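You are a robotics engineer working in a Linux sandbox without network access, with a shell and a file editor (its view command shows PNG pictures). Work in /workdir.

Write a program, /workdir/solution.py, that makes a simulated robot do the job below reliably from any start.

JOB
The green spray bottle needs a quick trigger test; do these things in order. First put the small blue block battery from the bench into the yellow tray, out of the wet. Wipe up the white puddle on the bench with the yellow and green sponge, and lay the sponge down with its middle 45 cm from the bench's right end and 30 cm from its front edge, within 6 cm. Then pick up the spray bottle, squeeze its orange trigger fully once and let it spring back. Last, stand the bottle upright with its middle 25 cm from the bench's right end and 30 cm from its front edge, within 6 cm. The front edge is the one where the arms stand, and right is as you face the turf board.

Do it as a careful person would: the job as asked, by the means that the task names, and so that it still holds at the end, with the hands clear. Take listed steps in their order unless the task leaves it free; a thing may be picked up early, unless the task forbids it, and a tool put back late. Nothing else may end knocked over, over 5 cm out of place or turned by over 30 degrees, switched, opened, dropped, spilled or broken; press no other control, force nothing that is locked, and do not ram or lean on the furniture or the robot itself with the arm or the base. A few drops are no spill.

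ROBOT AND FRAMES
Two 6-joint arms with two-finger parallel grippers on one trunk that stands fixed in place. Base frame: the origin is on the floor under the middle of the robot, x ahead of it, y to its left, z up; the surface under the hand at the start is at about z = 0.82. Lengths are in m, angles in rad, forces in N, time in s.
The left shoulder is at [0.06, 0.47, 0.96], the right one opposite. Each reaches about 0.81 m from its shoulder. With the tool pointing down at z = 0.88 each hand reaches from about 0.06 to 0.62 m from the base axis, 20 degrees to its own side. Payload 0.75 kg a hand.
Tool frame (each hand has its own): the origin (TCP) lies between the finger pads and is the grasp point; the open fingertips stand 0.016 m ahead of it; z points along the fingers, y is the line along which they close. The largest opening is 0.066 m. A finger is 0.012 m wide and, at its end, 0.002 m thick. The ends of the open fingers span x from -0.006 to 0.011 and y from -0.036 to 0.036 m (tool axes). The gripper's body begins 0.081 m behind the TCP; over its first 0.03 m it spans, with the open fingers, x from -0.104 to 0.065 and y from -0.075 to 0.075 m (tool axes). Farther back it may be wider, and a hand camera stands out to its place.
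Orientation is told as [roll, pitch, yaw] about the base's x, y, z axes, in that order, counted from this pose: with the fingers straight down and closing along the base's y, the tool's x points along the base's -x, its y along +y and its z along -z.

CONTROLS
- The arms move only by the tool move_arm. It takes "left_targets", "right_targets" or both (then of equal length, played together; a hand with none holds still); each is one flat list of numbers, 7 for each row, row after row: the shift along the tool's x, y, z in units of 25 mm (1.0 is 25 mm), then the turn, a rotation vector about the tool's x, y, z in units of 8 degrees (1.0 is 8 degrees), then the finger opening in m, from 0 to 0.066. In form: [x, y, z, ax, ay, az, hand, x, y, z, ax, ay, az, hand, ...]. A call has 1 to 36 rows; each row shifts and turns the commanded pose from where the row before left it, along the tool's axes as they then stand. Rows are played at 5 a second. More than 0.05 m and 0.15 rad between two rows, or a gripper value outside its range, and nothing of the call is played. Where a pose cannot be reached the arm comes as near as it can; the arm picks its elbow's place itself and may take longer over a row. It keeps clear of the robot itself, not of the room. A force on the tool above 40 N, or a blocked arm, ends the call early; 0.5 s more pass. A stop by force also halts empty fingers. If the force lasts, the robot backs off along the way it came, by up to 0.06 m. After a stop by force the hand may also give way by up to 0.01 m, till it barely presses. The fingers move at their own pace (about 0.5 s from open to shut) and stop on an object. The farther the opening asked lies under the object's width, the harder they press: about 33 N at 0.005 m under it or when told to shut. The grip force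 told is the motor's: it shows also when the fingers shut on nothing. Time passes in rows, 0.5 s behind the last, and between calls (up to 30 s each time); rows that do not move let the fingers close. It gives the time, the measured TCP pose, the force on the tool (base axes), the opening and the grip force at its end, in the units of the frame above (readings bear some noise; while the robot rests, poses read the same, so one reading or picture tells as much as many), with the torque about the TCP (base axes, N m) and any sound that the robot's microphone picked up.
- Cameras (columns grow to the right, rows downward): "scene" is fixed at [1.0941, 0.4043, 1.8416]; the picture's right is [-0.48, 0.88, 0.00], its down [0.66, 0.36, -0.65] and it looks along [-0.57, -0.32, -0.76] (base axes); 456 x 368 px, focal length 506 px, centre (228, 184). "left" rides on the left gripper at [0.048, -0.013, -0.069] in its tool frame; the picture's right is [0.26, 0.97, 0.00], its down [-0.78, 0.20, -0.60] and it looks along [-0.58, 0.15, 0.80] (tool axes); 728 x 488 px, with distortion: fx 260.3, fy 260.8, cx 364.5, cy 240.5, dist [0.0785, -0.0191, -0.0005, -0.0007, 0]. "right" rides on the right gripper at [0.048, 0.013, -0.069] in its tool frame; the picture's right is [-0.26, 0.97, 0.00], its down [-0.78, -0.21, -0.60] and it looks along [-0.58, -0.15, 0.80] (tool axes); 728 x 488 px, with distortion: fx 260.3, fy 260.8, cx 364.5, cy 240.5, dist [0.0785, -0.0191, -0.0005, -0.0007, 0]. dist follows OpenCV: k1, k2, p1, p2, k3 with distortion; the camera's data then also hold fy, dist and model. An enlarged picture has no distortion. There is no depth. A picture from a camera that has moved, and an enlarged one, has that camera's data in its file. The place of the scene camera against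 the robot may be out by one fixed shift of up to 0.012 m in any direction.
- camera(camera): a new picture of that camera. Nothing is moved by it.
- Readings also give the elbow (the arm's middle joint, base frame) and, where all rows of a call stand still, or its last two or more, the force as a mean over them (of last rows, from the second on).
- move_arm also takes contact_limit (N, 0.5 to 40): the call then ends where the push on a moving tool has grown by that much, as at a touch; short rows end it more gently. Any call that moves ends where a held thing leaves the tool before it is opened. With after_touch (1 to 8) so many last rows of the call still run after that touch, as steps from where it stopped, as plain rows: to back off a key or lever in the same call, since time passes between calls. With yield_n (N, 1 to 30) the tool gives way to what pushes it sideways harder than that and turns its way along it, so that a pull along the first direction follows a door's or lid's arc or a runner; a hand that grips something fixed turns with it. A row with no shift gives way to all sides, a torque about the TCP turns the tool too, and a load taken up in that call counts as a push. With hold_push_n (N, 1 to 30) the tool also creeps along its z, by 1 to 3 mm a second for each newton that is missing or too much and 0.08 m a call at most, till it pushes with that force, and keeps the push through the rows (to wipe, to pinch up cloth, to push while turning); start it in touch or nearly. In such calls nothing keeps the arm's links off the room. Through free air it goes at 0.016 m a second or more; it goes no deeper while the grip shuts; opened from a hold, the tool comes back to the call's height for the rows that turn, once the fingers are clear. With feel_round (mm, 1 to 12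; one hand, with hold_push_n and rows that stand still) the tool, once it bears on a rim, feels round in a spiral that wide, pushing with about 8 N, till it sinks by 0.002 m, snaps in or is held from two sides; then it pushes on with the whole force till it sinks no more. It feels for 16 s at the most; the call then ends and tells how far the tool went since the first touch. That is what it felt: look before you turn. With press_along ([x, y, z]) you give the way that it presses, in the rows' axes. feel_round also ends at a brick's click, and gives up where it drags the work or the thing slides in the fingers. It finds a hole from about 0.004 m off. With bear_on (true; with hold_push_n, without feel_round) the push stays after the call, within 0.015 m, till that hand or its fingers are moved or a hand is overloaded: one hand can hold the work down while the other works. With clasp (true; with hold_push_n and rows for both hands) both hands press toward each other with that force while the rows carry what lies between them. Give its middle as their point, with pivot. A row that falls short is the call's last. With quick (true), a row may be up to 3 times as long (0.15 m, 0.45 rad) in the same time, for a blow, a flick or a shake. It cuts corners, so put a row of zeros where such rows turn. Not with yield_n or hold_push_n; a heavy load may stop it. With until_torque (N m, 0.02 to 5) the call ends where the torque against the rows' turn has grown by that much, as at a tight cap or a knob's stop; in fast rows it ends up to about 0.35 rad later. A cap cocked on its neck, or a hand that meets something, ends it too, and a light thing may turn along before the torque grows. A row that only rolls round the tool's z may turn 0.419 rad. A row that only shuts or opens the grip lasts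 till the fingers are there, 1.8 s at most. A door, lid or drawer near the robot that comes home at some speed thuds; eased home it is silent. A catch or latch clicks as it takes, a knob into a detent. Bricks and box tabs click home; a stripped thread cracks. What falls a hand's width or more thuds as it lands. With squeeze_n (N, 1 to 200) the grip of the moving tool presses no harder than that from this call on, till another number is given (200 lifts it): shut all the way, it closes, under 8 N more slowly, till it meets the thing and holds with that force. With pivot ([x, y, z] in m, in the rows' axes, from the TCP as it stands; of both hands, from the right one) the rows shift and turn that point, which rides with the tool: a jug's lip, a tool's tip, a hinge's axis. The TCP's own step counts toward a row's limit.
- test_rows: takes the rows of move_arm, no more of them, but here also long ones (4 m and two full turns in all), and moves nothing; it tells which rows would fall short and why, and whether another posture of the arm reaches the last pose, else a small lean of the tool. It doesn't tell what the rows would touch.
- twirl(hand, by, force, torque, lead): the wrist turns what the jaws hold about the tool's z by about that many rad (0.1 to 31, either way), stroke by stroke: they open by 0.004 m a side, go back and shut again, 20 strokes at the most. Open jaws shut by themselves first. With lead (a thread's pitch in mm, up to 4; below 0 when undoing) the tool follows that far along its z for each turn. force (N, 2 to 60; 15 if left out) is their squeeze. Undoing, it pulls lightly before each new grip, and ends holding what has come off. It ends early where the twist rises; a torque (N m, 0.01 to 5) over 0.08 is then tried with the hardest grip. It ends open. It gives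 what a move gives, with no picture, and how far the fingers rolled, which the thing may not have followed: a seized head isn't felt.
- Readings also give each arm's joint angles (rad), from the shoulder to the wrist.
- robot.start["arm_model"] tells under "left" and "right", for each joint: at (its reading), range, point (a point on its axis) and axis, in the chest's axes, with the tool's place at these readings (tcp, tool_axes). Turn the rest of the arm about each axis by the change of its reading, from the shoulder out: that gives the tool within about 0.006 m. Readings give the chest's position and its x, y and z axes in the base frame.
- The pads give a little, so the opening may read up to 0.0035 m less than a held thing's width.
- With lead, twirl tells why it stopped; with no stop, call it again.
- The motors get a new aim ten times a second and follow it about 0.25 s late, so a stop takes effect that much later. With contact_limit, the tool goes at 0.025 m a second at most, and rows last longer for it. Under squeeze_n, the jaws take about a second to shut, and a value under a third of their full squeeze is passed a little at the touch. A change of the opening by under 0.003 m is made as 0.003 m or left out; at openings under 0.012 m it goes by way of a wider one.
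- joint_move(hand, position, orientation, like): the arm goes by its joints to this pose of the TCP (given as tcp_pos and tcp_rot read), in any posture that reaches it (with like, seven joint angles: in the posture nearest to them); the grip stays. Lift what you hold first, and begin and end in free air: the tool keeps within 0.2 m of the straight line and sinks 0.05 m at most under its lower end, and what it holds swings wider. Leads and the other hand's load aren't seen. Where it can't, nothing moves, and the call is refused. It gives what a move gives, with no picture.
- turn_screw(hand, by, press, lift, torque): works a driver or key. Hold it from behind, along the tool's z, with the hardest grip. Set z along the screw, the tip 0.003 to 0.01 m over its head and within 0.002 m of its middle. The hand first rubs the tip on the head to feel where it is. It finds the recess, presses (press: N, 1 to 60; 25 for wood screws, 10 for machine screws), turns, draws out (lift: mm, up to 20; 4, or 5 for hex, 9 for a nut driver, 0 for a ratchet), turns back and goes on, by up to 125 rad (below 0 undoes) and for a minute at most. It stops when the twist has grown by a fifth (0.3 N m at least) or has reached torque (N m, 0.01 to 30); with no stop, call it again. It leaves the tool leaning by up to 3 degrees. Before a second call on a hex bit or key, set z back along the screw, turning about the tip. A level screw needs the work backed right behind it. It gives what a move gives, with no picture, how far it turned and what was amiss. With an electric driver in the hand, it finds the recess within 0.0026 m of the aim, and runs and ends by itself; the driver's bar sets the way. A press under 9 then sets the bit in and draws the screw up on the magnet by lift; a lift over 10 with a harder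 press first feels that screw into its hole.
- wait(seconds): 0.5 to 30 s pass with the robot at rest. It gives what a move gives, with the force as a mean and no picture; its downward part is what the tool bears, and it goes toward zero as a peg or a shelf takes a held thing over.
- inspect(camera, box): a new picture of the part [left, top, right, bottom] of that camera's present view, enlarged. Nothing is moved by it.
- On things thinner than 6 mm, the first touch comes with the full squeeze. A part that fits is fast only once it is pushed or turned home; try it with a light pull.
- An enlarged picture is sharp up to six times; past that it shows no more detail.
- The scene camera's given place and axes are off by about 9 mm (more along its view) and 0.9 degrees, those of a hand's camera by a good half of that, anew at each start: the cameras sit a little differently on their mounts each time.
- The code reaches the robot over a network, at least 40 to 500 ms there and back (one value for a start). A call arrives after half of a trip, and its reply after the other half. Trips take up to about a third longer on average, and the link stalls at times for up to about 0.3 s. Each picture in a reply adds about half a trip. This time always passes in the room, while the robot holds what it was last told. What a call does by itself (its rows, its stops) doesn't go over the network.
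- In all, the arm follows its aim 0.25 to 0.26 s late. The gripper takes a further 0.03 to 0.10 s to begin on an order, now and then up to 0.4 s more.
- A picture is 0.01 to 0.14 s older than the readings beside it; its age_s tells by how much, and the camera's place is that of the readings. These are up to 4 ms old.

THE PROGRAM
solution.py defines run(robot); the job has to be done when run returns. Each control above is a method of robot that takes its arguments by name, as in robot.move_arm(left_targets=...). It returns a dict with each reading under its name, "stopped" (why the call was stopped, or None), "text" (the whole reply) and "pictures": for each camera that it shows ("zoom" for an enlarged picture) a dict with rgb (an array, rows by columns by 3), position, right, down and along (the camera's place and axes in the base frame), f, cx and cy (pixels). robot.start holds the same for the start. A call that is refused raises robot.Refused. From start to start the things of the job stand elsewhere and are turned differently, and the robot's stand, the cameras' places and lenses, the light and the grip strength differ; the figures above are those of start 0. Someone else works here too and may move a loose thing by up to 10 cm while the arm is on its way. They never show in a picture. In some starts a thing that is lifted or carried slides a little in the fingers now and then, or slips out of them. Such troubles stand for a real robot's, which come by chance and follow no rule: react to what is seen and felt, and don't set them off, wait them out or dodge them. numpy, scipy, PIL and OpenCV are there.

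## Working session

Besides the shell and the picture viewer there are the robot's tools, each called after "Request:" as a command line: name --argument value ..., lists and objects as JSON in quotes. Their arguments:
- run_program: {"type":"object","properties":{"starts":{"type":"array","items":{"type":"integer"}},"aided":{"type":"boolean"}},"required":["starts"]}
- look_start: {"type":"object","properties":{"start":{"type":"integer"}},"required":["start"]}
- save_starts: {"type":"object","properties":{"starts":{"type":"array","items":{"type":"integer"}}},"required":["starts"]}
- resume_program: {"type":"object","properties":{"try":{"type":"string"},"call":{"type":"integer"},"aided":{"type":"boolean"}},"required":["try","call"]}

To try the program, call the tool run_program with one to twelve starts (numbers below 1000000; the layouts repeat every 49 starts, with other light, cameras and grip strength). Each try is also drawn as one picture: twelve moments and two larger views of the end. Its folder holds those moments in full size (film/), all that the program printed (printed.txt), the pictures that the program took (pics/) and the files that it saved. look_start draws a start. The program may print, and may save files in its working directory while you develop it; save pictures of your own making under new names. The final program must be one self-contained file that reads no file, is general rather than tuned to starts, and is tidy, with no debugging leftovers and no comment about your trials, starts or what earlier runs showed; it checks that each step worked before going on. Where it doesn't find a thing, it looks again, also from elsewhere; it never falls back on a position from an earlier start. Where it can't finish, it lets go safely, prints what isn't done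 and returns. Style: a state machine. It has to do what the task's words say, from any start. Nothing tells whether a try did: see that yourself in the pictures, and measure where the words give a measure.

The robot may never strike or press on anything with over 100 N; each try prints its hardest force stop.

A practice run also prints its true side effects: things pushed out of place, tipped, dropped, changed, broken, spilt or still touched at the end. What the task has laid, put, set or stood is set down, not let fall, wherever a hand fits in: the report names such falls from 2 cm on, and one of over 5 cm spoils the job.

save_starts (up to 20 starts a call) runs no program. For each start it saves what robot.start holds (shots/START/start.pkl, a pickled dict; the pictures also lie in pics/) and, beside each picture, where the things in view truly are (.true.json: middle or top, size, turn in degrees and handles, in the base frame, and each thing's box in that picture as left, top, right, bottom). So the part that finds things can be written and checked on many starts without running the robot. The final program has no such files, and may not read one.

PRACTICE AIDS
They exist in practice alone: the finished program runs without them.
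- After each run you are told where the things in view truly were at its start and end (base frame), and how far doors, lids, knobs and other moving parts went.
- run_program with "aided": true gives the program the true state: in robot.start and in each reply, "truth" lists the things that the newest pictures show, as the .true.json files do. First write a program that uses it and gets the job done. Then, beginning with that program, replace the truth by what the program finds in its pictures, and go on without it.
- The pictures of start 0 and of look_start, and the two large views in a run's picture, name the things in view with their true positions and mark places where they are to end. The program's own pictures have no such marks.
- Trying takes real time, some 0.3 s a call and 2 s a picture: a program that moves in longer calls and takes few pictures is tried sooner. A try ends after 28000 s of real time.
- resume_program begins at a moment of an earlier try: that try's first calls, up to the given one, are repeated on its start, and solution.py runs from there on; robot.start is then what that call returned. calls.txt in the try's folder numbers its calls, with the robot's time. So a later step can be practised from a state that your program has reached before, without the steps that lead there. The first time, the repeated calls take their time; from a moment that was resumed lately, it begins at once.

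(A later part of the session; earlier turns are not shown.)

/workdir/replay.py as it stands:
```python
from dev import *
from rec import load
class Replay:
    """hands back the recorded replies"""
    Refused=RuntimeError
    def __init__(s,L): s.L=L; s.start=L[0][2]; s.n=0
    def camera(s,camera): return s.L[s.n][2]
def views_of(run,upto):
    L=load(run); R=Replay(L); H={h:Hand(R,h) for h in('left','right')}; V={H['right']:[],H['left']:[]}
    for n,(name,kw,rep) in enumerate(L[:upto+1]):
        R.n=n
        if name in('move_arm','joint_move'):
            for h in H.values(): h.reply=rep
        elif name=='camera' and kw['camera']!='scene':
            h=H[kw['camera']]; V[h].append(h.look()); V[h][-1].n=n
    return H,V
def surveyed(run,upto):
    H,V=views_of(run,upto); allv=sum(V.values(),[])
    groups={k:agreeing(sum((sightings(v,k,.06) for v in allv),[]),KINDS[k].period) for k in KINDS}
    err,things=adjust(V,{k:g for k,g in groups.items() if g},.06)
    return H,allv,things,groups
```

```bash
cd /workdir; cat src/30_vision.py
```

```text
# ---------------------------------------------------------------- pictures

WOOD_RGB = np.array([205.0, 178.0, 140.0], np.float32)


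def ramp(value, zero, one):
    return np.clip((value - zero) / (one - zero), 0.0, 1.0)


class View:
    """One picture without distortion, as maps that tell how well each pixel fits each colour."""

    def __init__(self, picture, wood=None):
        rgb = np.ascontiguousarray(picture['rgb'])
        self.height, self.width = rgb.shape[:2]
        self.focal = np.array([picture['f'], picture.get('fy', picture['f'])], float)
        self.centre = np.array([picture['cx'], picture['cy']], float) - 0.5
        self.seen = np.ones(rgb.shape[:2], np.uint8)
        if picture.get('dist') is not None:
            K = np.array([[self.focal[0], 0, self.centre[0]], [0, self.focal[1], self.centre[1]], [0, 0, 1]])
            maps = cv2.initUndistortRectifyMap(K, np.array(picture['dist'], float), None, K,
                                               (self.width, self.height), cv2.CV_32FC1)
            rgb = cv2.remap(rgb, *maps, cv2.INTER_LINEAR, borderMode=cv2.BORDER_REPLICATE)
            self.seen = cv2.remap(self.seen, *maps, cv2.INTER_NEAREST)
        axes = np.column_stack([picture['right'], picture['down'], picture['along']])
        self.tool = Pose(picture['position'], Rotation.from_matrix(axes).as_matrix())
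        self.mount = WORLD
        self.rgb = cv2.GaussianBlur(rgb.astype(np.float32), (0, 0), 0.7)
        self.wood = self._wood_colour(wood)
        self.colour = self._colour_maps()

    @property
    def camera(self):
        return self.tool * self.mount

    def _wood_colour(self, known):
        """The bench's colour in this picture, which sets the white balance."""
        colours = self.rgb[::4, ::4] + 1
        if known is None:
            pixels = np.dstack(np.meshgrid(np.arange(0, self.width, 4), np.arange(0, self.height, 4)))
            x, y = self.on_level(pixels, BENCH_Z)[..., :2].transpose(2, 0, 1)
            tint = np.log(colours / WOOD_RGB)
            like = (x > 0.3) & (x < 0.6) & (y > -0.28) & (y < 0.6) & (np.ptp(tint, axis=2) < 0.3)
        else:
            tint = np.log(colours / known)
            like = np.ptp(tint, axis=2) < 0.1
        like &= np.abs(tint[..., 1]) < 0.6
        if like.mean() < 0.02:
            return WOOD_RGB if known is None else known
        return np.median(colours[like], axis=0)

    def _colour_maps(self):
        balanced = self.rgb * (WOOD_RGB / self.wood)
        r, g, b = cv2.split(balanced + 8)
        red, blue, light = np.log(r / g), np.log(b / g), balanced.max(axis=2) / WOOD_RGB[0]
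        glare = ramp(self.rgb.min(axis=2), 235, 250)
        lit = ramp(light, 0.08, 0.16)
        warm = ramp(blue, -0.36, -0.56) * ramp(red, -0.15, 0.0) * lit
        grey = np.maximum(ramp(blue, -0.17, -0.08) * ramp(red, -0.22, -0.1), glare)
        dark = ramp(light, 0.55, 0.25)
        return {'green': ramp(red, -0.03, -0.3) * ramp(blue, -0.03, -0.15) * lit,
                'yellow': warm,
                'orange': warm * ramp(red + 0.1 * blue, 0.0, 0.12),
                'white': grey * ramp(light, 0.35, 0.6),
                'blue': ramp(blue, 0.06, 0.2) * ramp(red, -0.05, -0.2) * lit,
                'print': np.maximum(ramp(blue, -0.17, -0.06), glare),
                'dark': dark,
                'wood': (1 - ramp(np.abs(blue + 0.24), 0.07, 0.13)) * (1 - ramp(np.abs(red - 0.14), 0.06, 0.12))
                * ramp(light, 0.3, 0.45)}

    def pixels(self, points):
        """Where points given in the camera's frame show."""
        return points[..., :2] / np.maximum(points[..., 2:], 0.004) * self.focal + self.centre

    def project(self, points):
        return self.pixels(self.camera.inverse()(points))

    def on_level(self, pixels, z):
        """The points at height z that show at these pixels."""
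        flat = (np.asarray(pixels, float) - self.centre) / self.focal
        rays = np.concatenate([flat, np.ones_like(flat[..., :1])], axis=-1) @ self.camera.R.T
        return self.camera.p + rays * ((z - self.camera.p[2]) / np.minimum(rays[..., 2:], -0.02))

    def outlines(self, shape, relative):
        """(colour, corners, pixels) of each part's outline, the farthest part first."""
        found = []
        for colour, corners in shape:
            points = relative(corners)
            if points[:, 2].max() > 0.01:
                pixels = np.clip(self.pixels(points), -8000, 8000)
                hull = cv2.convexHull(pixels.astype(np.float32), returnPoints=False)[:, 0]
                found.append((-np.linalg.norm(points.mean(axis=0)), colour, corners[hull], pixels[hull]))
        return [part[1:] for part in sorted(found, key=lambda part: part[0])]

    def cover(self, shape, relative, grow=0):
        """Mask of the pixels that a shape covers."""
        mask = np.zeros((self.height, self.width), np.uint8)
        for _, _, pixels in self.outlines(shape, relative):
            fill(mask, pixels, 1)
        return cv2.dilate(mask, np.ones((2 * grow + 1,) * 2, np.uint8)) if grow else mask

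    def hide(self, shape, relative, grow):
        self.seen = self.seen & (1 - self.cover(shape, relative, grow))


def fill(image, pixels, value):
    cv2.fillConvexPoly(image, np.round(pixels * 8).astype(np.int32), value, shift=3)


def sample(image, pixels, nearest=False):
    grid = np.ascontiguousarray(np.atleast_3d(pixels).reshape(len(pixels), -1, 2), np.float32)
    values = cv2.remap(image, grid, None, cv2.INTER_NEAREST if nearest else cv2.INTER_LINEAR)
    return values.reshape(pixels.shape[:-1] + image.shape[2:])


def outline_points(view, shape, relative):
    """Points along the edges at which a shape's colour ends: (colour, points, pixels, outward normals)."""
    parts = view.outlines(shape, relative)
    number = {colour: k + 1 for k, colour in enumerate(dict.fromkeys(colour for colour, _ in shape))}
    labels = np.zeros((view.height, view.width), np.uint8)
    for colour, _, pixels in parts:
        fill(labels, pixels, number[colour])
    for colour, corners, pixels in parts:
        sides = np.roll(pixels, -1, axis=0) - pixels
        lengths = np.linalg.norm(sides, axis=1) + 1e-9
        ends = np.cumsum(lengths)
        along = np.arange(1.0, ends[-1], max(3.0, ends[-1] / 400))
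        if not len(along):
            continue
        side = np.searchsorted(ends, along)
        share = 1 - (ends[side] - along) / lengths[side]
        points = corners[side] + share[:, None] * (np.roll(corners, -1, axis=0) - corners)[side]
        normals = sides[side][:, ::-1] * [1, -1] / lengths[side, None]
        at = view.pixels(relative(points))
        keep = ((sample(labels, at - 1.5 * normals, True) == number[colour])
                & (sample(labels, at + 2.5 * normals, True) != number[colour])
                & (sample(view.seen, at + 3 * normals, True) > 0) & (sample(view.seen, at - 3 * normals, True) > 0))
        if keep.any():
            yield colour, points[keep], at[keep], normals[keep]


def match_edges(view, shape, relative, reach):
    """Seeks each outline point's edge in the picture within reach pixels: points, normals, targets, found."""
    steps = np.arange(-reach - 3, reach + 4)
    matches = []
    for colour, points, at, normals in outline_points(view, shape, relative):
        line = at[:, None] + steps[None, :, None] * normals[:, None]
        profile, seen = sample(view.colour[colour], line), sample(view.seen, line, True)
        n = len(steps) - 6
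        drop = sum(profile[:, k:k + n] - profile[:, 6 - k:6 - k + n] for k in range(3)) / 3
        drop = drop * seen[:, :n] * seen[:, 6:]
        best = np.argmax(drop * (1 - 0.3 * np.abs(steps[3:-3]) / reach), axis=1)
        rough = at + steps[3:-3][best, None] * normals
        across = sample(view.rgb, rough[:, None] + np.arange(-3, 4)[None, :, None] * normals[:, None])
        contrast = (across[:, 0] - across[:, -1])[:, None]
        falls = np.maximum(-(np.diff(across, axis=1) * contrast).sum(axis=2), 0) ** 2 + 1e-9
        offset = falls @ np.arange(-2.5, 3) / falls.sum(axis=1)
        matches.append((points, normals, rough + offset[:, None] * normals, drop[np.arange(len(best)), best] > 0.3))
    if not matches:
        return np.zeros((0, 3)), np.zeros((0, 2)), np.zeros((0, 2)), np.zeros(0, bool)
    return tuple(np.concatenate(column) for column in zip(*matches))


def misses(view, relative, points, normals, targets):
    return ((view.pixels(relative(points)) - targets) * normals).sum(axis=1)


def improve(matches, values, spread, widths):
    """One robust least-squares step for numbers that are expected within spread of zero.

    Each match is (view, edges, which, place): place() makes the shape's pose in that camera's frame
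    from the numbers with the indices in which.
    """
    all_slopes, all_misses = [], []
    for view, edges, which, place in matches:
        own = values[which]
        tried = np.array([misses(view, place(own + nudge), *edges)
                          for nudge in np.vstack([0 * own, 1e-5 * np.eye(len(own))])])
        all_slopes.append(np.zeros((tried.shape[1], len(values))))
        all_slopes[-1][:, which] = (tried[1:] - tried[0]).T / 1e-5
        all_misses.append(tried[0])
    slopes, miss = np.vstack(all_slopes), np.concatenate(all_misses)
    step = np.zeros(len(values))
    for width in widths:
        weights = 0.3 / (1 + ((miss + slopes @ step) / max(width, 1.0)) ** 2) ** 2 / max(1.0, widths[-1]) ** 2
        normal = slopes.T @ (slopes * weights[:, None]) + np.diag(spread ** -2)
        step = -np.linalg.solve(normal, slopes.T @ (weights * miss) + values / spread ** 2)
    return values + step


Fit = namedtuple('Fit', 'values share edges')


def fit_edges(view, shape, place, spread, reaches=(20, 14, 10, 6, 4, 4)):
    """Fits the numbers of place() so that a shape's outline lies on the picture's edges.

    Gives the numbers, the share of the visible outline that then lies on edges, and those edges.
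    """
    values = np.zeros(len(spread))
    for reach in reaches:
        *edges, found = match_edges(view, shape, place(values), reach)
        values = improve([(view, [column[found] for column in edges], np.arange(len(values)), place)],
                         values, np.array(spread), reach * np.array([0.6, 0.4, 0.25, 0.25]))
    *edges, found = match_edges(view, shape, place(values), 4)
    good = found & (np.abs(misses(view, place(values), *edges)) < 2.5)
    return Fit(values, float(good.sum() / max(len(good), 1)), [column[good] for column in edges])


def overlap(view, shape, relative):
    """How well the picture has a shape's colours where the shape would show, and how much of it is in view."""
    parts = view.outlines(shape, relative)
    labels = np.zeros((view.height, view.width), np.uint8)
    for k, (_, _, pixels) in enumerate(parts):
        fill(labels, pixels, k + 1)
    shown = labels * view.seen
    if shown.sum() == 0:
        return 0.0, 0.0
    area = max(np.count_nonzero(labels), max(cv2.contourArea(pixels.astype(np.float32)) for _, _, pixels in parts))
    agree = sum(view.colour[colour][shown == k + 1].sum() for k, (colour, _, _) in enumerate(parts))
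    return float(agree / np.count_nonzero(shown)), float(np.count_nonzero(shown) / area)


def slide(view, shape, poses, anchor, radius):
    """Slides each pose's outline over the picture, by up to radius at the anchor point.

    Gives (score, pose, the pixel to which the anchor went) for each, the best first.
    """
    relative = view.camera.inverse()
    depth = relative(anchor)[2]
    placed = [view.outlines(shape, relative * pose) for pose in poses]
    if depth < 0.03 or not all(placed):
        return []
    middle = view.project(anchor)
    pixels = np.vstack([part[2] for parts in placed for part in parts])
    low, high = np.maximum(pixels.min(axis=0), middle - 400), np.minimum(pixels.max(axis=0), middle + 400)
    scale = min(1.0, 80 / (high - low).max())
    margin = int(min(radius / depth, 1.0) * view.focal[0] * scale) + 1
    size = np.ceil((high - low) * scale).astype(int) + 1
    crop = np.array([[scale, 0, margin - low[0] * scale], [0, scale, margin - low[1] * scale]])
    votes = {colour: cv2.warpAffine((2 * view.colour[colour] - 1) * view.seen * (3 if colour == 'orange' else 1),
                                    crop, tuple(size + 2 * margin))
             for colour in dict(shape)}
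    found = []
    for pose, parts in zip(poses, placed):
        labels = np.zeros(size[::-1], np.uint8)
        for colour, _, outline in parts:
            fill(labels, (outline - low) * scale, list(votes).index(colour) + 1)
        score = sum(cv2.matchTemplate(vote, (labels == k + 1).astype(np.float32), cv2.TM_CCORR)
                    for k, vote in enumerate(votes.values()))
        _, best, _, at = cv2.minMaxLoc(score)
        if best > 0:
            found.append((best, pose, middle + (np.array(at) - margin) / scale))
    return sorted(found, key=lambda item: -item[0])


def search_bench(view, shape, spot, radius, yaws):
    """The two poses on the bench near a spot at which a shape best covers its colours."""
    level = BENCH_Z + 0.7 * max(corners[:, 2].max() for _, corners in shape)
    chosen = []
    for _, pose, pixel in slide(view, shape, [Pose.on_bench(spot[0], spot[1], yaw) for yaw in yaws],
                                np.array([spot[0], spot[1], level]), radius):
        if len(chosen) < 2 and all(abs(wrap(pose.yaw - other.yaw)) > 0.6 for other in chosen):
            chosen.append(Pose.on_bench(*view.on_level(pixel, level)[:2], pose.yaw))
    return chosen


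# The pose of a thing on the bench in one view, and what that tells about the height and tilt of the hand.
Sighting = namedtuple('Sighting', 'view pose correction edges score')


def sight(view, name, spot, radius, yaws, tilt):
    """The best fit of a thing that stands on the bench near a spot, or None; tilt is the doubt in the hand's."""
    shape, best = KINDS[name].shape, None
    for pose in search_bench(view, shape, spot, radius, yaws):
        def place(values, pose=pose):
            return (nudged(view.tool, np.r_[0, 0, values[3:], 0]) * view.mount).inverse() * pose.moved(values)

        fit = fit_edges(view, shape, place, [0.02, 0.02, 0.3, 0.005, tilt, tilt])
        agree, shown = overlap(view, shape, place(fit.values))
        score = fit.share ** 2 * agree * np.sqrt(shown * len(fit.edges[0]))
        if (fit.share > 0.55 and agree > 0.55 and shown > 0.25 and len(fit.edges[0]) > 10
                and abs(fit.values[3]) < 0.02 and (best is None or score > best.score)):
            best = Sighting(view, pose.moved(fit.values), np.r_[0, 0, fit.values[3:], 0], fit.edges, score)
    return best


def sightings(view, name, tilt):
    """Every place in a view at which a patch of a thing's colour fits that thing, the best first."""
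    kind, found = KINDS[name], []
    mask = cv2.morphologyEx((view.colour[kind.colour] > 0.5).astype(np.uint8) & view.seen, cv2.MORPH_CLOSE,
                            np.ones((5, 5), np.uint8))
    _, _, stats, middles = cv2.connectedComponentsWithStats(mask)
    for area, middle in zip(stats[1:, cv2.CC_STAT_AREA], middles[1:]):
        spot = view.on_level(middle, BENCH_Z + kind.height)
        size = np.sqrt(area) * view.camera.inverse()(spot)[2] / view.focal[0]
        if area > 12 and 0.35 < size / kind.size < 2.2 and 0.12 < spot[0] < 0.8 and -0.6 < spot[1] < 0.65:
            found.append(sight(view, name, spot, 0.7 * kind.size, np.arange(0, kind.period, np.pi / 12), tilt))
    return sorted(filter(None, found), key=lambda sighting: -sighting.score)


def agreeing(found, period):
    """The strongest group of sightings that show a thing at one place and turn, the best first."""
    found = sorted(found, key=lambda sighting: -sighting.score)
    groups = [[lead] + [other for other in found if other.view is not lead.view
                        and np.linalg.norm(other.pose.p - lead.pose.p) < 0.06
                        and abs(wrap(other.pose.yaw - lead.pose.yaw, period)) < 0.35] for lead in found]
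    return max(groups, key=lambda group: sum(sighting.score for sighting in group), default=[])


def adjust(views, groups, tilt):
    """Fits the errors of both hands and the poses of the things to all sightings at once.

    views holds each hand's views and groups each thing's sightings. The views are corrected;
    the result is each hand's error and each thing's pose.
    """
    spread, matches = [], []

    def unknowns(*spreads):
        spread.extend(spreads)
        return list(range(len(spread) - len(spreads), len(spread)))

    of_hand = {hand: unknowns(0.004, 0.004, 0.006, tilt, tilt, tilt) for hand in views}
    of_view = {view: of_hand[hand] + unknowns(0.002, 0.002, 0.003, 0.012, 0.012, 0.012)
               for hand in views for view in views[hand]}
    of_thing = {name: unknowns(0.05, 0.05, 0.3) for name in groups}
    for name, group in groups.items():
        lead = group[0].pose
        for view, pose, _, edges, _ in group:
            twin = lead.moved([0, 0, pose.yaw - lead.yaw - wrap(pose.yaw - lead.yaw, KINDS[name].period)])

            def place(values, view=view, twin=twin):
                return (nudged(view.tool, values[:6] + values[6:12]) * view.mount).inverse() * twin.moved(values[12:])

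            matches.append((view, edges, of_view[view] + of_thing[name], place))
    values = np.zeros(len(spread))
    for width in (40, 15, 6, 3, 2) if matches else ():
        values = improve(matches, values, np.array(spread), [width] * 2)
    for view, which in of_view.items():
        view.tool = nudged(view.tool, values[which[:6]] + values[which[6:]])
    return ({hand: values[which] for hand, which in of_hand.items()},
            {name: groups[name][0].pose.moved(values[which]) for name, which in of_thing.items()})


def fit_free(view, shape, guess, middle, radius):
    """Fits a shape in all six ways near a guess, turning it about its point middle: the pose and the edges' share."""
    anchors, fits = [guess(middle)], []
    depth = view.camera.inverse()(anchors[0])[2]
    for _, _, pixel in slide(view, shape, [guess], anchors[0], radius):
        anchors.append(view.camera(np.append((pixel - view.centre) / view.focal, 1) * depth))
    for anchor in anchors:
        def pose(values, anchor=anchor):
            return nudged(Pose(anchor, guess.R), values) * Pose(-np.array(middle), np.eye(3))

        fit = fit_edges(view, shape, lambda values: view.camera.inverse() * pose(values), [0.008] * 3 + [0.06] * 3)
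        fits.append((pose(fit.values), fit.share))
    return max(fits, key=lambda fit: fit[1])


def colour_at(views, colour, points, things):
    """How well points have a colour, as the views show that see them past the things, and how well they are seen."""
    total, weight = np.zeros(points.shape[:-1]), np.zeros(points.shape[:-1])
    for view in views:
        clear = view.seen
        for name, pose in things.items():
            clear = clear & (1 - view.cover(KINDS[name].shape, view.camera.inverse() * pose, 5))
        local = view.camera.inverse()(points)
        pixels = np.clip(view.pixels(local), -1e4, 1e4)
        steepness = (view.camera.p[2] - points[..., 2]) / np.linalg.norm(local, axis=-1)
        sharpness = sample(clear, pixels, True) * (local[..., 2] > 0.03) * np.clip(steepness, 0, 1) ** 3
        total += sharpness * sample(view.colour[colour], pixels)
        weight += sharpness
    return total / (weight + 1e-9), weight


def level_grid(x, y, step, z=BENCH_Z):
    xs, ys = np.meshgrid(np.arange(*x, step), np.arange(*y, step), indexing='ij')
    return np.dstack([xs, ys, np.full_like(xs, z)])


def wood_begins(wood, weight, places):
    """The place along the first axis at which the bench's wood begins, or None."""
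    seen = weight > 0.1
    profile = ((2 * wood - 1) * seen).sum(axis=1) / (seen.sum(axis=1) + 5)
    steps = np.correlate(profile, np.repeat([-1.0, 1.0], 8) / 16, 'valid')
    best = int(np.argmax(steps))
    return float(places[best + 7:best + 9].mean()) if steps[best] > 0.55 else None
```

```bash
cd /workdir; cat src/50_plan.py src/55_bench.py src/57_grasps.py
```

```text
# ---------------------------------------------------------------- planning

def block(pose, low, high):
    """An obstacle: a box between two corners in a pose's frame."""
    low, high = np.array(low, float), np.array(high, float)
    return pose((low + high) / 2), pose.R, (high - low) / 2


def blocks_of(shape, pose):
    return [block(pose, corners.min(axis=0), corners.max(axis=0)) for _, corners in shape]


def points_of(shape):
    return np.vstack([lattice(*zip(corners.min(axis=0), corners.max(axis=0)), 0.035) for _, corners in shape])


def distance(points, blocks):
    """From each point to the nearest block; below zero inside one."""
    middles, axes, halves = (np.array(column) for column in zip(*blocks))
    outside = np.abs((points - middles[:, None]) @ axes) - halves[:, None]
    return (np.linalg.norm(np.maximum(outside, 0), axis=2) + np.minimum(outside.max(axis=2), 0)).min(axis=0)


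Choice = namedtuple('Choice', 'cost result')


def cheapest(choices):
    return min(filter(None, choices), key=lambda choice: choice.cost, default=None)


def both(first, second):
    """The cost of two steps together, if both are possible."""
    return first and second and Choice(first.cost + second.cost, first.result)


class Planner:
    """Finds poses and ways at which one arm, with what it holds, is within reach and clear of the blocks."""

    def __init__(self, hand, blocks, opening, load=()):
        self.hand, self.blocks = hand, blocks
        self.points = np.vstack([GRIPPER_BODY, finger_points(opening), np.reshape(load, (-1, 3))])

    def room(self, pose):
        """The least clearance at a pose; too little reach counts as too little clearance."""
        linkage, read = self.hand.linkage, self.hand.as_read(pose)
        reach = 3 * linkage.slack(read) + 0.012
        if reach < -0.03:
            return reach
        elbow, wrist = linkage.solve(read)[:2]
        arm = np.vstack([np.linspace(pose([0, 0, -0.13]), pose([0, 0, -linkage.hand]), 3), np.linspace(wrist, elbow, 7)])
        points = pose(self.points)
        gaps = distance(np.vstack([arm, points]), self.blocks)
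        return min(reach, gaps[:len(arm)].min() - 0.052, gaps[len(arm):].min(),
                   points[:len(GRIPPER_BODY), 2].min() - BENCH_Z)

    def best(self, options, margin=0.012, ample=0.03, then=None):
        """Of the options (cost, poses, result), the cheapest Choice at whose poses there is room, or None.

        Each millimetre short of ample room adds one to the cost, and a stretched arm adds to it. With then,
        which plans the step that follows from a result, that step has to be possible too, and its cost is added.
        Half of the margin is a reserve for after the grasp, when the grip may prove other than planned.
        """
        choices = []
        if self.hand.holding:
            margin /= 2
        for cost, poses, result in sorted(options, key=lambda option: option[0]):
            if not then and any(choice.cost <= cost for choice in choices):
                break
            room = ample
            for pose in poses:
                room = min(room, self.room(pose)) if room >= margin else room
            if room >= margin:
                stretch = max(0.9, *map(self.hand.linkage.stretch, poses))
                choices.append(Choice(cost + 1000 * (ample - room) + 15000 * (stretch - 0.9) ** 2, result))
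        if then:
            firsts, choices = sorted(choices, key=lambda choice: choice.cost), []
            for first in firsts:
                if len(choices) > 9 or any(choice.cost <= first.cost for choice in choices):
                    break
                later = then(first.result)
                choices += [Choice(first.cost + later.cost, first.result)] if later else []
        return cheapest(choices)

    def spare(self, path, ends, enough):
        """By how much a path has more room than it needs; near its ends it may have as little as they do."""
        least = np.inf
        for start, end in zip(path, path[1:]):
            way, angle = self.hand.linkage.between(start, end)
            count = int(max(np.linalg.norm(end.p - start.p) / 0.02, angle / 0.12)) + 1
            for share in np.arange(1, count + 1) / count:
                pose = way(share)
                need = min(0.028, *(room - 0.002 + 0.2 * np.linalg.norm(pose.p - at.p) for at, room in ends))
                least = min(least, self.room(pose) - need)
                if least < enough:
                    return least
        return least

    def route(self, goal):
        """The poses of a short way from where the hand is to the goal."""
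        start = self.hand.pose
        paths = [[]]
        for height in (0.03, 0.06, 0.1, 0.15, 0.22):
            level = max(start.p[2], goal.p[2]) + height - 0.03
            firsts = (start.raised(height), start.above(height), start.raised(level - start.p[2]))
            lasts = (goal.raised(height), goal.above(height), goal.raised(level - goal.p[2]))
            paths += [[pose] for pose in firsts + lasts] + [list(pair) for pair in zip(firsts, lasts)]
        way, random = self.hand.linkage.between(start, goal)[0], np.random.default_rng(0)
        for _ in range(150):
            via = way(random.uniform()).shifted(random.uniform([-0.2, -0.2, 0.0], [0.1, 0.2, 0.2]) * random.uniform())
            paths += [[via], [start.above(0.06), via, goal.above(0.06)]]
        paths = [[start] + path + [goal] for path in paths]
        paths.sort(key=lambda path: np.linalg.norm(np.diff([pose.p for pose in path], axis=0), axis=1).sum())
        ends = [(pose, self.room(pose)) for pose in (start, goal)]
        best, most = None, -0.016
        for path in paths:
            spare = self.spare(path, ends, most)
            if spare > most:
                best, most = path[1:], spare
            if most >= 0:
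                break
        if best is None:
            raise Setback(f'the {self.hand.side} arm has no free way')
        return best

    def go(self, goal, pace=0.03):
        self.hand.move(*self.route(goal), pace=pace)


# ---------------------------------------------------------------- the bench

# Where the middles have to end: so far from the bench's front edge and so far from its right end.
GOALS = {'sponge': (0.30, 0.45), 'bottle': (0.30, 0.25)}
TRAY_FLOOR = 0.003
TRAY_WALLS = [('yellow', box(x, y, (0.0, 0.04))) for side in (1, -1)
              for x, y in (((0.072 * side, 0.075 * side), (-0.06, 0.06)), ((-0.075, 0.075), (0.057 * side, 0.06 * side)))]
TRAY_GRID = level_grid((-0.074, 0.075), (-0.06, 0.061), 0.002, 0.011)


def patches(mask, least):
    """The masks of the connected patches with at least so many cells, the largest first."""
    _, labels, stats, _ = cv2.connectedComponentsWithStats(mask.astype(np.uint8))
    areas = stats[1:, cv2.CC_STAT_AREA]
    return [labels == k + 1 for k in np.argsort(-areas) if areas[k] >= least]


class Bench:
    """What has been seen of the bench: its edges, the things on it, the puddle and the room in the tray."""

    def __init__(self):
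        self.things = {}
        self.front = self.right = self.wet = self.tray_room = None
        self.dry = False

    def goal(self, name):
        return np.array([self.front, self.right]) + GOALS[name]

    @property
    def aside(self):
        """The spot at which the bottle is out of the way."""
        return np.array([self.front + 0.17, self.right + 0.11])

    def off_goal(self, name):
        return float(np.linalg.norm(self.things[name].p[:2] - self.goal(name)))

    def blocks(self, without=()):
        """The obstacles; beyond the strip where the job's things lie, the bench counts as crowded."""
        found = [block(WORLD, (0.74, -1, 0), (1.5, 1, 2))]
        if self.front is None or 'tray' not in self.things:
            found.append(block(WORLD, (0.15, -1, 0), (1.5, 1, BENCH_Z + 0.17)))
        else:
            back = max(self.front + 0.4, self.things.get('battery', WORLD).p[0] + 0.055)
            left = self.things['tray'].p[1]
            found = [block(WORLD, (self.front + 0.55, -1, 0), (1.5, 1, 2)),
                     block(WORLD, (back, -1, 0), (1.5, 1, BENCH_Z + 0.135)),
                     block(WORLD, (self.front, left + 0.24, 0), (1.5, 1, BENCH_Z + 0.17))]
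        if 'bottle' not in self.things and 'bottle' not in without:
            found.append(block(WORLD, (0.15, -0.6, 0), (1.5, 0.08, BENCH_Z + 0.228)))
        for name, pose in self.things.items():
            if name not in without:
                found += blocks_of(TRAY_WALLS if name == 'tray' else KINDS[name].shape, pose)
        return found

    def update(self, things, views):
        """Takes over what a survey has found, and seeks the edges and the puddle as long as they are unknown."""
        if 'tray' in things and 'tray' in self.things:
            turned = things['tray'].yaw - self.things['tray'].yaw
            things['tray'] = things['tray'].moved([0, 0, wrap(turned, np.pi) - turned])
        self.things = things
        if self.front is None:
            grid = level_grid((0.08, 0.45), (-0.3, 0.4), 0.004)
            self.front = wood_begins(*colour_at(views, 'wood', grid, things), grid[:, 0, 0])
        if self.front is not None and self.right is None:
            grid = level_grid((self.front + 0.02, self.front + 0.35), (-0.7, -0.15), 0.004).swapaxes(0, 1)
            self.right = wood_begins(*colour_at(views, 'wood', grid, things), grid[:, 0, 1])
        if self.right is not None and self.wet is None and 'bottle' in things:
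            grid = level_grid((self.front + 0.01, self.front + 0.38), (self.right + 0.02, self.right + 0.8), 0.003)
            white, weight = colour_at(views, 'white', grid, things)
            for patch in patches((white > 0.5) & (weight > 0.1), 170)[:1]:
                self.wet = grid[patch]

    def still_wet(self, views):
        """The white points on and close round the puddle's place, or None if the views do not show that place."""
        grid = level_grid(*zip(self.wet.min(axis=0)[:2] - 0.03, self.wet.max(axis=0)[:2] + 0.03), 0.003)
        off = KDTree(self.wet).query(grid)[0]
        white, weight = colour_at(views, 'white', grid, self.things)
        if np.mean(weight[off < 0.005] > 0.1) < 0.9:
            return None
        return grid[sum(patches((white > 0.5) & (weight > 0.1) & (off < 0.025), 6), np.zeros(off.shape, bool))]

    def map_tray(self, views):
        """Notes for each point of the tray's floor how far off the nearest fitting lies."""
        yellow, weight = colour_at(views, 'yellow', self.things['tray'](TRAY_GRID), {})
        taken = (yellow < 0.5) | (weight < 0.05)
        self.tray_room = 0.002 * cv2.distanceTransform((~taken).astype(np.uint8), cv2.DIST_L2, 5)

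    def room_in_tray(self, points):
        """The room at points that are given in the tray's frame."""
        cells = (points[..., 1::-1] - TRAY_GRID[0, 0, 1::-1]) / 0.002
        return sample(self.tray_room, cells)

    def battery_in_tray(self, views):
        points = self.things['tray'](TRAY_GRID[2:-2, 2:-2]) + 0.009 * UP
        blue, white = (colour_at(views, colour, points, {})[0] for colour in ('blue', 'white'))
        return any((blue[patch] > 0.5).sum() > 15 for patch in patches(blue + white > 0.5, 100))


# ---------------------------------------------------------------- grasps
# A grip is the tool's pose in the frame of the thing that it holds.

def battery_grips(azimuths):
    """(cost, grip) of the ways to pinch the battery with the fingertips just above the bench."""
    for azimuth, skew, lean, height in product(azimuths, range(-24, 25, 8), range(0, 60, 5), (0.004, 0.008)):
        axes = tool_axes(np.radians(azimuth + skew), np.radians(lean))
        place = -axes @ [0.0025, 0.0, 0.011]
        place[2] = height - (axes @ FINGERTIP)[2]
        cost = 0.6 * abs(skew) + 0.04 * skew ** 2 + 0.2 * abs(lean - 15) + 0.8 * max(0, lean - 25)
        yield cost + 8000 * (height - 0.004), Pose(place, axes)


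def battery_stations(grip):
    """The way in to a grip, with the battery in the camera's sight."""
    return [grip.raised(0.025).backed(0.07), grip.above(0.03)]


def battery_width(grip):
    """How far the jaws stay apart in a grip."""
    skew = abs(wrap(grip.azimuth, np.pi / 2))
    return (0.0255 if abs(grip.R[1, 1]) > 0.7 else 0.0455) / np.cos(skew) + 0.008 * skew


def sponge_entry(azimuth, lean, side):
    """The tool's poses on the way round the sponge, which is as wide as the open jaws.

    Rolled a little, the hand sets one finger against the sponge's side and then swings the other down.
    """
    axes = tool_axes(azimuth, lean)
    across = side * axes[:, 1]

    def entry(roll, out, height):
        rolled = turn(cross(across, UP) * np.radians(roll)) @ axes
        tip = height * UP - across * (OPEN / 2 + out)
        return Pose(tip - rolled @ (FINGERTIP - [0, side * OPEN / 2, 0]), rolled)

    ways_in = ((0.06, 0.06), (0.046, 0.02), (0.038, 0.0), (0.027, 0.0))
    return [entry(8, 0.004, height).backed(back) for height, back in ways_in] + [
        entry(8, -0.003, 0.027), entry(7, -0.005, 0.015), entry(0, -0.005, 0.01)]


def bottle_grips(skews):
    """(cost, grip) of the ways to hold the bottle by the sides of its head, clear of the trigger."""
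    for azimuth, skew, lean in product((0, 180), skews, range(-30, 50, 10)):
        grip = Pose([0.0, 0.0, 0.199], tool_axes(np.radians(azimuth + skew), np.radians(lean))).backed(0.008)
        yield 0.1 * azimuth + 3 * abs(skew) + 0.3 * abs(lean - 30 * np.cos(np.radians(azimuth))), grip


# The other hand comes in from the side: one finger before the trigger's tip, one behind the neck.
# It enters a little low, since the collar is nearly as wide as the open jaws allow.
PINCH = Pose([0.016, 0.0, 0.1605], tool_axes(-np.pi / 2, np.pi / 2)).backed(0.004)
PINCH_ENTRY = PINCH.raised(-0.005)
SQUEEZE_LIFT = 0.06


def squared(grip):
    """A grip after the jaws have turned the thing till its sides lie flat on them."""
    across = grip.R[:, 1]
    nearest = np.argmax(np.abs(across))
    return Pose(grip.p, turn(cross(across, np.sign(across[nearest]) * np.eye(3)[nearest])) @ grip.R)


def load_of(name, grip):
    """Points of a held thing in the tool's frame."""
    return grip.inverse()(points_of(KINDS[name].shape))


def resting(name, pose, level):
    """A pose raised or lowered till the thing's lowest corner is at a level."""
    return pose.raised(level - min(pose(corners)[:, 2].min() for _, corners in KINDS[name].shape))


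def strain(hand, pose):
    """The cost of a wrist that is turned away from the line of the arm, and of a pose like one that has failed."""
    repeats = sum(np.linalg.norm(pose.p - other.p) < 0.15 and np.trace(pose.R.T @ other.R) > 2.95 for other in hand.mishaps)
    return 4 * wrap(pose.azimuth - hand.linkage.bearing(pose.p)) ** 2 + 20 * repeats


def spots_near(point, reach, step):
    """(cost, x, y) of the spots round a point; each millimetre off it costs one."""
    offsets = np.arange(-reach, reach + step / 2, step)
    return [(1000 * np.hypot(x, y), point[0] + x, point[1] + y)
            for x, y in product(offsets, offsets) if np.hypot(x, y) < reach + 0.001]


def plan_battery(bench, hand, then):
    """The grip for picking the battery up that also serves the step which then(grip) plans, or None."""
    battery, choices = bench.things['battery'], []
    for extra, azimuths, opening in ((0, (0, 180), 0.05), (25, (90, -90), OPEN)):
        options = [(extra + cost + strain(hand, battery * grip),
                    [battery * grip, battery * grip.raised(0.03), battery * battery_stations(grip)[0]], grip)
                   for cost, grip in battery_grips(azimuths)]
        choices.append(Planner(hand, bench.blocks(['battery']), opening).best(options, 0.004, then=then))
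    return cheapest(choices)


def tray_stations(pose):
    """The way in to a pose in the tray; from the first two poses the camera sees the tray past the battery."""
    return [pose.backed(0.13), pose.above(0.085), pose.raised(0.045)]


def plan_tray(bench, hand, grip):
    """The tool's pose, in the tray's frame, at which the battery lies among the fittings and the jaws can open."""
    tray, width, options = bench.things['tray'], battery_width(grip), []
    tips = grip(finger_points(width + 0.01))
    footprint = np.vstack([lattice((-0.024, 0.024), (-0.013, 0.013), (0, 0), 0.007), tips[tips[:, 2] < 0.022]])
    spots = level_grid((-0.036, 0.037), (-0.027, 0.028), 0.003, 0.0).reshape(-1, 3)
    lean = np.arccos(-grip.R[2, 2])
    for yaw in np.radians(np.arange(0, 360, 15)):
        room = bench.room_in_tray(spots[:, None] + footprint @ turn_z(yaw).T)
        costs = (5000 * np.maximum(0.007 - room.min(axis=1), 0) + 300 * np.mean(room < 0.002, axis=1)
                 + 200 * np.linalg.norm(spots, axis=1))
        for k, tilt in product(np.argsort(costs)[:40:4], np.radians([0, 10, 20, 30])):
            if tilt < lean + 0.1:
                battery = Pose(spots[k], turn_z(yaw) @ turn(tilt * grip.R[:, 1]))
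                pose = resting('battery', battery.shifted(battery.R @ UP * -0.008), TRAY_FLOOR) * grip
                options.append((costs[k] + 40 * tilt + 80 * tilt ** 2 + strain(hand, tray * pose),
                                [tray * station for station in [pose] + tray_stations(pose)], pose))
    planner = Planner(hand, bench.blocks(['battery']), width + 0.01, load_of('battery', grip))
    return planner.best(options, 0.007, 0.018)


def plan_placing(bench, hand, name, grip, spots, turn_cost=lambda yaw: 0.0):
    """The pose in which a held thing is best set down at one of the spots, or None; it is kept out of the wet."""
    options = []
    for (cost, x, y), yaw in product(spots, np.radians(np.arange(-180, 180, 15))):
        thing = Pose.on_bench(x, y, yaw)
        tool = thing * grip
        if x > bench.front + 0.06 and y > bench.right + 0.06:
            options.append((cost + strain(hand, tool) + turn_cost(yaw), [tool, tool.raised(0.04), tool.raised(0.02).backed(0.06)], thing))
    blocks = bench.blocks([name]) + blocks_of(TRAY, bench.things['tray'])
    if not bench.dry:
        blocks.append(block(WORLD, bench.wet.min(axis=0), bench.wet.max(axis=0)))
    return Planner(hand, blocks, OPEN, load_of(name, grip)).best(options)


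def plan_goal(bench, hand, name, grip):
    return plan_placing(bench, hand, name, grip, spots_near(bench.goal(name), 0.03, 0.015))


def plan_strokes(bench, hand, grip):
    """The sponge's poses along strokes that come in from dry bench and pass over all that is wet, or None."""
    options = []
    for yaw, margin in product(np.radians(np.arange(-180, 180, 10)), (0.02, 0.012, 0.005, -0.002)):
        frame = Pose(bench.wet.mean(axis=0), turn_z(yaw))
        wet = frame.inverse()(bench.wet)[:, :2]
        hull = cv2.convexHull(wet.astype(np.float32))[:, 0]
        inset = np.array([0.045, 0.03]) - margin
        angles = np.radians(np.arange(0, 360, 45))
        loop = []
        for way in np.column_stack([np.cos(angles), np.sin(angles)]):
            corner = inset * np.sign(np.round(way, 3)) * (0.85 if abs(way[0] * way[1]) > 0.1 else 1.0)
            loop.append(way * max(0.004, (hull @ way).max() - corner @ way))
        for first in range(0, 8, 2):
            lead_in = loop[first] + 0.055 * loop[first] / np.linalg.norm(loop[first])
            path = [lead_in] + list(np.roll(loop, 4 - first, axis=0)) + [loop[first - 4], loop[first]]
            poses = [frame * Pose([*point, 0.0], np.eye(3)) for point in path]
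            overhang = max(0.0, bench.front + 0.045 - poses[0].p[0])
            options.append((1500 * (0.02 - margin) + 1000 * overhang + 5 * (first % 4 == 0) + strain(hand, frame * grip),
                            [pose * grip for pose in poses[:9] + [poses[0].raised(0.05)]], poses))
    return Planner(hand, bench.blocks(['sponge']), 0.046, load_of('sponge', grip)).best(options, 0.004, 0.025)


def plan_sponge(bench, hand, then):
    """The entry for picking the sponge up that also serves the steps which then(grip) plans, or None."""
    sponge, options = bench.things['sponge'], []
    for azimuth, lean, side in product((0, np.pi), np.radians(np.arange(15, 45, 5)), (1, -1)):
        entry = sponge_entry(azimuth, lean, side)
        poses = [sponge * pose for pose in entry]
        options.append((60 * abs(lean - np.radians(28)) + strain(hand, poses[0]), poses, entry))
    return Planner(hand, bench.blocks(['sponge']), OPEN).best(options, 0.006, then=lambda entry: then(entry[-1]))


def plan_squeeze(bench, holder, pincher, grip):
    """The pose in which the lifted bottle is held out to the other hand, its nozzle toward the turf, or None."""
    options = []
    reach = Planner(pincher, bench.blocks(['bottle']), OPEN)
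    for (cost, x, y), yaw in product(spots_near((0.37, -0.12), 0.06, 0.03), np.radians([20, 10, 30, 0])):
        bottle = Pose.on_bench(x, y, yaw).raised(SQUEEZE_LIFT)
        if min(reach.room((bottle * PINCH).backed(back)) for back in (0.0, 0.14)) > 0.025:
            cost = 0.2 * cost + 30 * abs(yaw - np.radians(20)) + 1000 * max(0.0, bench.front + 0.09 - x)
            options.append((cost, [bottle * grip, bottle.raised(0.025 - SQUEEZE_LIFT) * grip], bottle))
    return Planner(holder, bench.blocks(['bottle']), 0.024, load_of('bottle', grip)).best(options)


def plan_bottle(bench, hand, then, skews=(0,)):
    """The grip for picking the bottle up that also serves the steps which then(grip) plans, or None."""
    options = []
    for cost, grip in bottle_grips(skews):
        tool = bench.things['bottle'] * grip
        options.append((cost + strain(hand, tool), [tool, tool.raised(0.03), tool.backed(0.07)], grip))
    return Planner(hand, bench.blocks(['bottle']), OPEN).best(options, then=then)


def plan_aside(bench, hand, grip):
    """Where the bottle is out of the way, turned so that it can be taken from behind."""
    ahead = hand.linkage.bearing(bench.aside)
    spots = [(0.3 * cost, x, y) for cost, x, y in spots_near(bench.aside, 0.05, 0.025)]
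    return plan_placing(bench, hand, 'bottle', grip, spots, lambda yaw: 25 * abs(wrap(yaw - ahead)))


def plan_relay(bench, giver, taker, name, grip):
    """Where one hand can lay a thing so that it lies nearer to the other."""
    spots = product(bench.front + np.arange(0.1, 0.33, 0.03), np.arange(-0.09, 0.16, 0.03))
    facing = taker.linkage.bearing((0.45, 0.0))
    return plan_placing(bench, giver, name, grip,
                        [(500 * max(0.0, np.hypot(*(spot - taker.linkage.shoulder[:2])) - 0.6), *spot) for spot in spots],
                        lambda yaw: 15 * abs(wrap(yaw - facing, np.pi)))


def plan_lookout(bench, hand, point, far):
    """A pose from which a hand's camera sees a point on the bench clear of the fingers and the bottle, or None."""
    point, options = np.array([point[0], point[1], BENCH_Z]), []
    for lean, swerve, scale in product((0, 12, 24, 36), (0, 25, -25, 50, -50), (1.0, 0.9, 1.15, 0.75, 1.3)):
        axes = tool_axes(hand.linkage.bearing(point) + np.radians(swerve), np.radians(lean))
        camera = point - scale * far * axes @ [-0.24, 0.0, 0.97]
        pose = Pose(camera - axes @ hand.mount.p, axes)
        cost = 0.5 * lean + 0.1 * abs(swerve) + 60 * abs(scale - 1)
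        if 'bottle' in bench.things:
            passes = distance(np.linspace(camera, point, 15), blocks_of(BOTTLE, bench.things['bottle'])).min()
            cost += 1000 * max(0.0, 0.045 - passes)
        options.append((cost, [pose], pose))
    return Planner(hand, bench.blocks() + hand.twin.blocks(), OPEN).best(options, 0.025, 0.04)
```

```bash
cd /workdir; cat t38.py; cat harness.py; cat sm.sh; python3 t38.py 025; python3 t38.py 024
```

```text
from replay import *
import glob,re,sys
from multiprocessing import Pool
def one(d):
    run=d[5:]; lines=open(d+'/log.txt').read().split('\n'); out=[]
    idx=[i for i,l in enumerate(lines) if l.startswith('pinch look')]
    if not idx: return ''
    L=load(run); R=Replay(L); h=Hand(R,'left')
    n0=next(n for n,(nm,kw,_) in enumerate(L) if nm=='camera' and kw['camera']=='left'); R.n=n0; h.reply=L[n0][2] if 'left_tcp_pos' in L[n0][2] else L[n0-1][2]; h.look()
    for i in idx[3::4]:
        n=int(re.match(r'\s+#(\d+)',lines[i-1])[1]); R.n=n; h.reply=L[n-1][2]; v=h.look()
        b,s=fit_free(v,BOTTLE,h.pose*PINCH.backed(.028).inverse(),(0,0,.17),.015)
        m=next(k for k in range(n+1,len(L)) if L[k][1].get('left_targets',[1])[-1]==0)
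        h.reply=L[m-1][2]; g=b.inverse()*h.pose; a=h.read.p
        h.reply=L[m][2]
        out.append(f"{run} s{s:.2f} off {(1000*(g.p-PINCH.p)).round(1)} rot {np.degrees(turn_vector(g.R@PINCH.R.T)).round(1)} w{h.width:.4f} {'click' in L[m][2]['text']} shut {(1000*b.R.T@(h.read.p-a)).round(0)}")
    return '\n'.join(out)
if __name__=='__main__':
    with Pool(2) as p:
        for o in p.imap(one,sorted(sum((glob.glob(f'runs/{k}*') for k in sys.argv[1:]),[]))):
            if o: print(o,flush=True)

# ======== development harness
import pickle as _pk, time as _tm
_LOG=[]
np.set_printoptions(suppress=True,linewidth=200)
def note(*a): open('log.txt','a').write(' '.join(str(np.round(x,3 if np.abs(x).max(initial=0)<1 else 1)) if isinstance(x,(np.ndarray,float)) else str(x) for x in a)+'\n')
class _Rec:
    def __init__(s,r): s._r=r; s.start=r.start; s.Refused=r.Refused; s._keep('start',{},r.start)
    def _keep(s,name,kw,rep):
        rep=dict(rep); rep['pictures']={k:{**p,'rgb':cv2.imencode('.png',np.ascontiguousarray(p['rgb']))[1]} for k,p in rep.get('pictures',{}).items()}
        _LOG.append((name,kw,rep))
    def __getattr__(s,name):
        def call(**kw):
            rep=getattr(s._r,name)(**kw); s._keep(name,kw,rep)
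            if name!='camera' and name!='inspect':
                h='left' if 'left_targets' in kw or kw.get('hand')=='left' else 'right'
                extra=[l for l in rep['text'].split('\n') if not l.startswith(('left_','right_','time','chest')) and 'joints allow' not in l]
                note(f'  #{len(_LOG)-1}',rep['time'],h[0],len(kw.get(h+'_targets',[]))//7,{k:v for k,v in kw.items() if 'targets' not in k} or '',rep[h+'_tcp_pos'],'F',rep[h+'_ft_force'],'w',rep[h+'_grip_width'],rep[h+'_gripper_force'],extra or '')
            else: note(f'  #{len(_LOG)-1}',name,kw)
            return rep
        return call
_run=run
def run(robot):
    try: _run(_Rec(robot))
    finally: _pk.dump(_LOG,open('rec.pkl','wb')); note('cpu',_tm.process_time())
def azl(g): return f"az{np.degrees(np.arctan2(-g.R[0,1],g.R[1,1])):.0f} ln{np.degrees(np.arccos(-g.R[2,2])):.0f}"
#!/bin/sh
# short log of runs: sm.sh RUNPREFIX [pattern]
for d in /workdir/runs/$1*; do echo "== $(basename $d)"; grep -E "${2:-^(survey|SETBACK|.* plan|still|sponge entry|cpu)|heard|left the|stopped}" $d/log.txt | cut -c1-${3:-210}; grep -v "^[a-z_]*: " $d/printed.txt | tail -12; done
025_start138 s0.62 off [ 0.5 -1.6 -3.8] rot [ 0.4 -0.1 -0.2] w0.0451 True shut [-7. -1.  1.]
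025_start145 s0.59 off [-1.1 -0.8  4.2] rot [-0.  -0.1 -0.2] w0.0473 True shut [-5. -1.  0.]
025_start146 s0.61 off [ 0.2 -0.7  0.4] rot [ 0.1 -0.3  0.1] w0.0466 True shut [-4. -1. -0.]
025_start154 s0.70 off [-1.6 -0.8 -2.7] rot [ 0.2 -0.1 -0.2] w0.0464 True shut [-4. -2. -0.]
025_start155 s0.63 off [-3.  -1.5 -1.9] rot [ 0.3 -0.3 -0.1] w0.0460 True shut [-3. -1. -0.]
025_start156 s0.61 off [-0.7 -0.1 -0.2] rot [ 0.3 -0.   0.1] w0.0456 True shut [-6. -1.  1.]
025_start157 s0.69 off [ 1.1 -0.2  2.5] rot [ 0.1 -0.4 -0.1] w0.0473 True shut [-5. -1. -0.]
025_start158 s0.65 off [ 0.8 -0.9 -2.1] rot [ 0.2 -0.2  0.1] w0.0442 True shut [-3. -2.  0.]
025_start159 s0.59 off [-0.5 -1.2  1. ] rot [-0.2 -0.1 -0.7] w0.0472 True shut [-5. -1. -1.]
025_start160 s0.71 off [ 1.4 -1.   4.3] rot [-0.2 -0.  -0.1] w0.0487 True shut [-5. -1.  1.]
025_start161 s0.62 off [ 1.  -0.6  7.6] rot [-0.5 -0.1  0.2] w0.0496 True shut [-6. -1.  1.]
025_start162 s0.62 off [ 0.5 -0.9  0.1] rot [ 0.4 -0.4  0.1] w0.0455 True shut [-7. -1.  1.]
024_start132 s0.63 off [ 2.2  0.2 -3.5] rot [ 0.2  0.7 -0. ] w0.0441 True shut [-7. -2. -0.]
024_start135 s0.60 off [-1.4  0.6  1.5] rot [-0.4  0.1  0.1] w0.0465 True shut [-5. -2. -1.]
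024_start142 s0.63 off [-3.1 -0.5 -2. ] rot [ 0.1 -0.1 -0.3] w0.0451 True shut [-4. -1. -1.]
024_start146 s0.60 off [2.8 2.1 0.6] rot [-0.2 -0.1  0.1] w0.0300 False shut [-10.  -3.  -1.]
024_start146 s0.57 off [-1.6 -0.2  1.6] rot [-0.3 -0.1 -0.2] w0.0454 True shut [-4. -2. -2.]
024_start147 s0.63 off [0.2 0.8 0.7] rot [ 0.2 -0.3 -0.3] w0.0454 True shut [-4. -1. -1.]
024_start148 s0.67 off [ 0.7  0.9 -0.6] rot [-0.1  0.2 -0. ] w0.0461 True shut [-3. -3. -2.]
024_start149 s0.67 off [-0.8  0.4 -0.6] rot [ 0.3 -0.2  0.2] w0.0454 True shut [-6. -2. -0.]
024_start150 s0.60 off [ 0.2 -0.  -1.3] rot [-0.   0.3 -0.3] w0.0444 True shut [-7. -2. -0.]
024_start151 s0.63 off [-0.3  0.3 -0.4] rot [ 0.2 -0.3 -0.7] w0.0451 True shut [-4. -1. -1.]
024_start153 s0.70 off [-2.5  0.2 -2.8] rot [ 0.2 -0.4 -0. ] w0.0451 True shut [-3. -3. -1.]
```

```bash
cd /workdir; grep -n -B14 -A22 "SETBACK" runs/025_start156/log.txt | cut -c1-220 | head -90
```

```text
135-  #99 camera {'camera': 'right'}
136-locate bottle [ 0.348 -0.115] moved [-2.7 -2.3] -0.066 score 12.7 err [ 0.4 -0.3  3.7] [ 0.3  2.5 -5.4]
137-  #100 176.6 r 5  [0.3494, -0.1216, 1.0552] F [14.0, 14.7, 7.7] w 0.066 0.1 
138-  #101 camera {'camera': 'right'}
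139-locate bottle [ 0.349 -0.114] moved [0.069 0.576] -0.166 score 13.8 err [ 0.4 -0.3  4.1] [ 0.5  2.7 -5.4]
140-  #102 179.6 r 9  [0.3478, -0.1157, 1.02] F [12.5, 13.5, 5.6] w 0.066 0.1 
141-  #103 180.9 r 3  [0.3485, -0.1156, 1.0226] F [-5.4, -5.5, -8.6] w 0.066 0.1 
142-  #104 182.6 r 3  [0.3484, -0.1154, 1.023] F [-1.8, -0.8, -2.0] w 0.024 32.7 
143-  #105 184.6 r 6  [0.3487, -0.1168, 1.0455] F [-8.0, -10.2, -14.9] w 0.024 32.9 
144-  #106 camera {'camera': 'right'}
145-in hand bottle 0.652 [-0.3  0.5 -1.4] [-0.053 -0.16   0.463]
146-  #107 188.8 r 15  [0.3386, -0.146, 1.0539] F [-0.5, 2.2, 15.5] w 0.024 32.6 
147-  #108 camera {'camera': 'right'}
148-in hand bottle 0.896 [ 4.1  0.8 31.1] [ 1.1 -2.4 -0.4]
149:SETBACK squeeze_trigger the bottle has slid down in the fingers
150-  #109 190.7 r 3  [0.3302, -0.1685, 1.0604] F [14.0, 15.7, 6.9] w 0.024 0.0 
151:SETBACK put_by the bottle has left the fingers
152-  #110 192.4 r 3  [0.329, -0.1708, 1.0634] F [13.4, 15.5, 8.3] w 0.066 0.0 
153-  #111 194.8 r 8  [0.2726, -0.3963, 1.1131] F [8.0, 2.7, 8.9] w 0.066 0.1 
154-  #112 196.5 r 5  [0.2399, -0.3371, 1.095] F [-6.8, -6.0, -10.5] w 0.066 0.1 
155-  #113 camera {'camera': 'right'}
156-  #114 199.5 r 8  [0.419, -0.2202, 1.1248] F [-14.3, -9.6, -12.6] w 0.066 0.1 
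157-  #115 camera {'camera': 'right'}
158-  #116 201.7 r 5  [0.3004, -0.1459, 1.1207] F [10.2, 13.1, 7.1] w 0.066 0.0 
159-  #117 camera {'camera': 'right'}
160-  #118 205.0 r 9  [0.272, -0.3974, 1.1111] F [8.7, 4.6, 6.9] w 0.066 0.0 
161-  #119 207.1 l 7  [0.2604, 0.2038, 1.0913] F [-7.3, 9.5, -8.7] w 0.066 0.0 
162-  #120 camera {'camera': 'left'}
163-  #121 209.9 l 7  [0.4489, 0.2769, 1.076] F [-13.4, 6.9, -6.4] w 0.066 0.2 
164-  #122 camera {'camera': 'left'}
165-survey {'tray': [0.551, 0.31, 9.372], 'sponge': [0.545, 0.099, 135.324], 'bottle': [0.327, -0.173, 1.939]} [4, 3, 3] 0.242 -0.35 (728, [0.383, 0.055]) [[0.0018, 0.6, 2.1, -5.0, True], [0.0074, -1.1, -2.2, -2.0, True]
166-bottle plan 5.7 az-0 ln40
167-  #123 213.1 l 8  [0.2752, 0.3968, 1.1078] F [8.4, -4.0, 5.8] w 0.066 0.0 
168-  #124 216.2 r 10  [0.2771, -0.1752, 1.0762] F [0.7, 1.3, 6.8] w 0.066 0.0 
169-  #125 camera {'camera': 'right'}
170-locate bottle [ 0.323 -0.17 ] moved [-4.5  2.6] -0.146 score 7.6 err [ 0.2 -0.5 -1.9] [ 2.9  1.9 -5. ]
171-  #126 218.5 r 5  [0.2905, -0.1691, 1.055] F [-1.5, 2.7, 6.6] w 0.066 0.1 
172-  #127 camera {'camera': 'right'}
173-locate bottle [ 0.322 -0.17 ] moved [-0.341  0.551] -0.054 score 9.3 err [ 0.2 -0.5 -1.1] [ 3.4  2.7 -5. ]
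```

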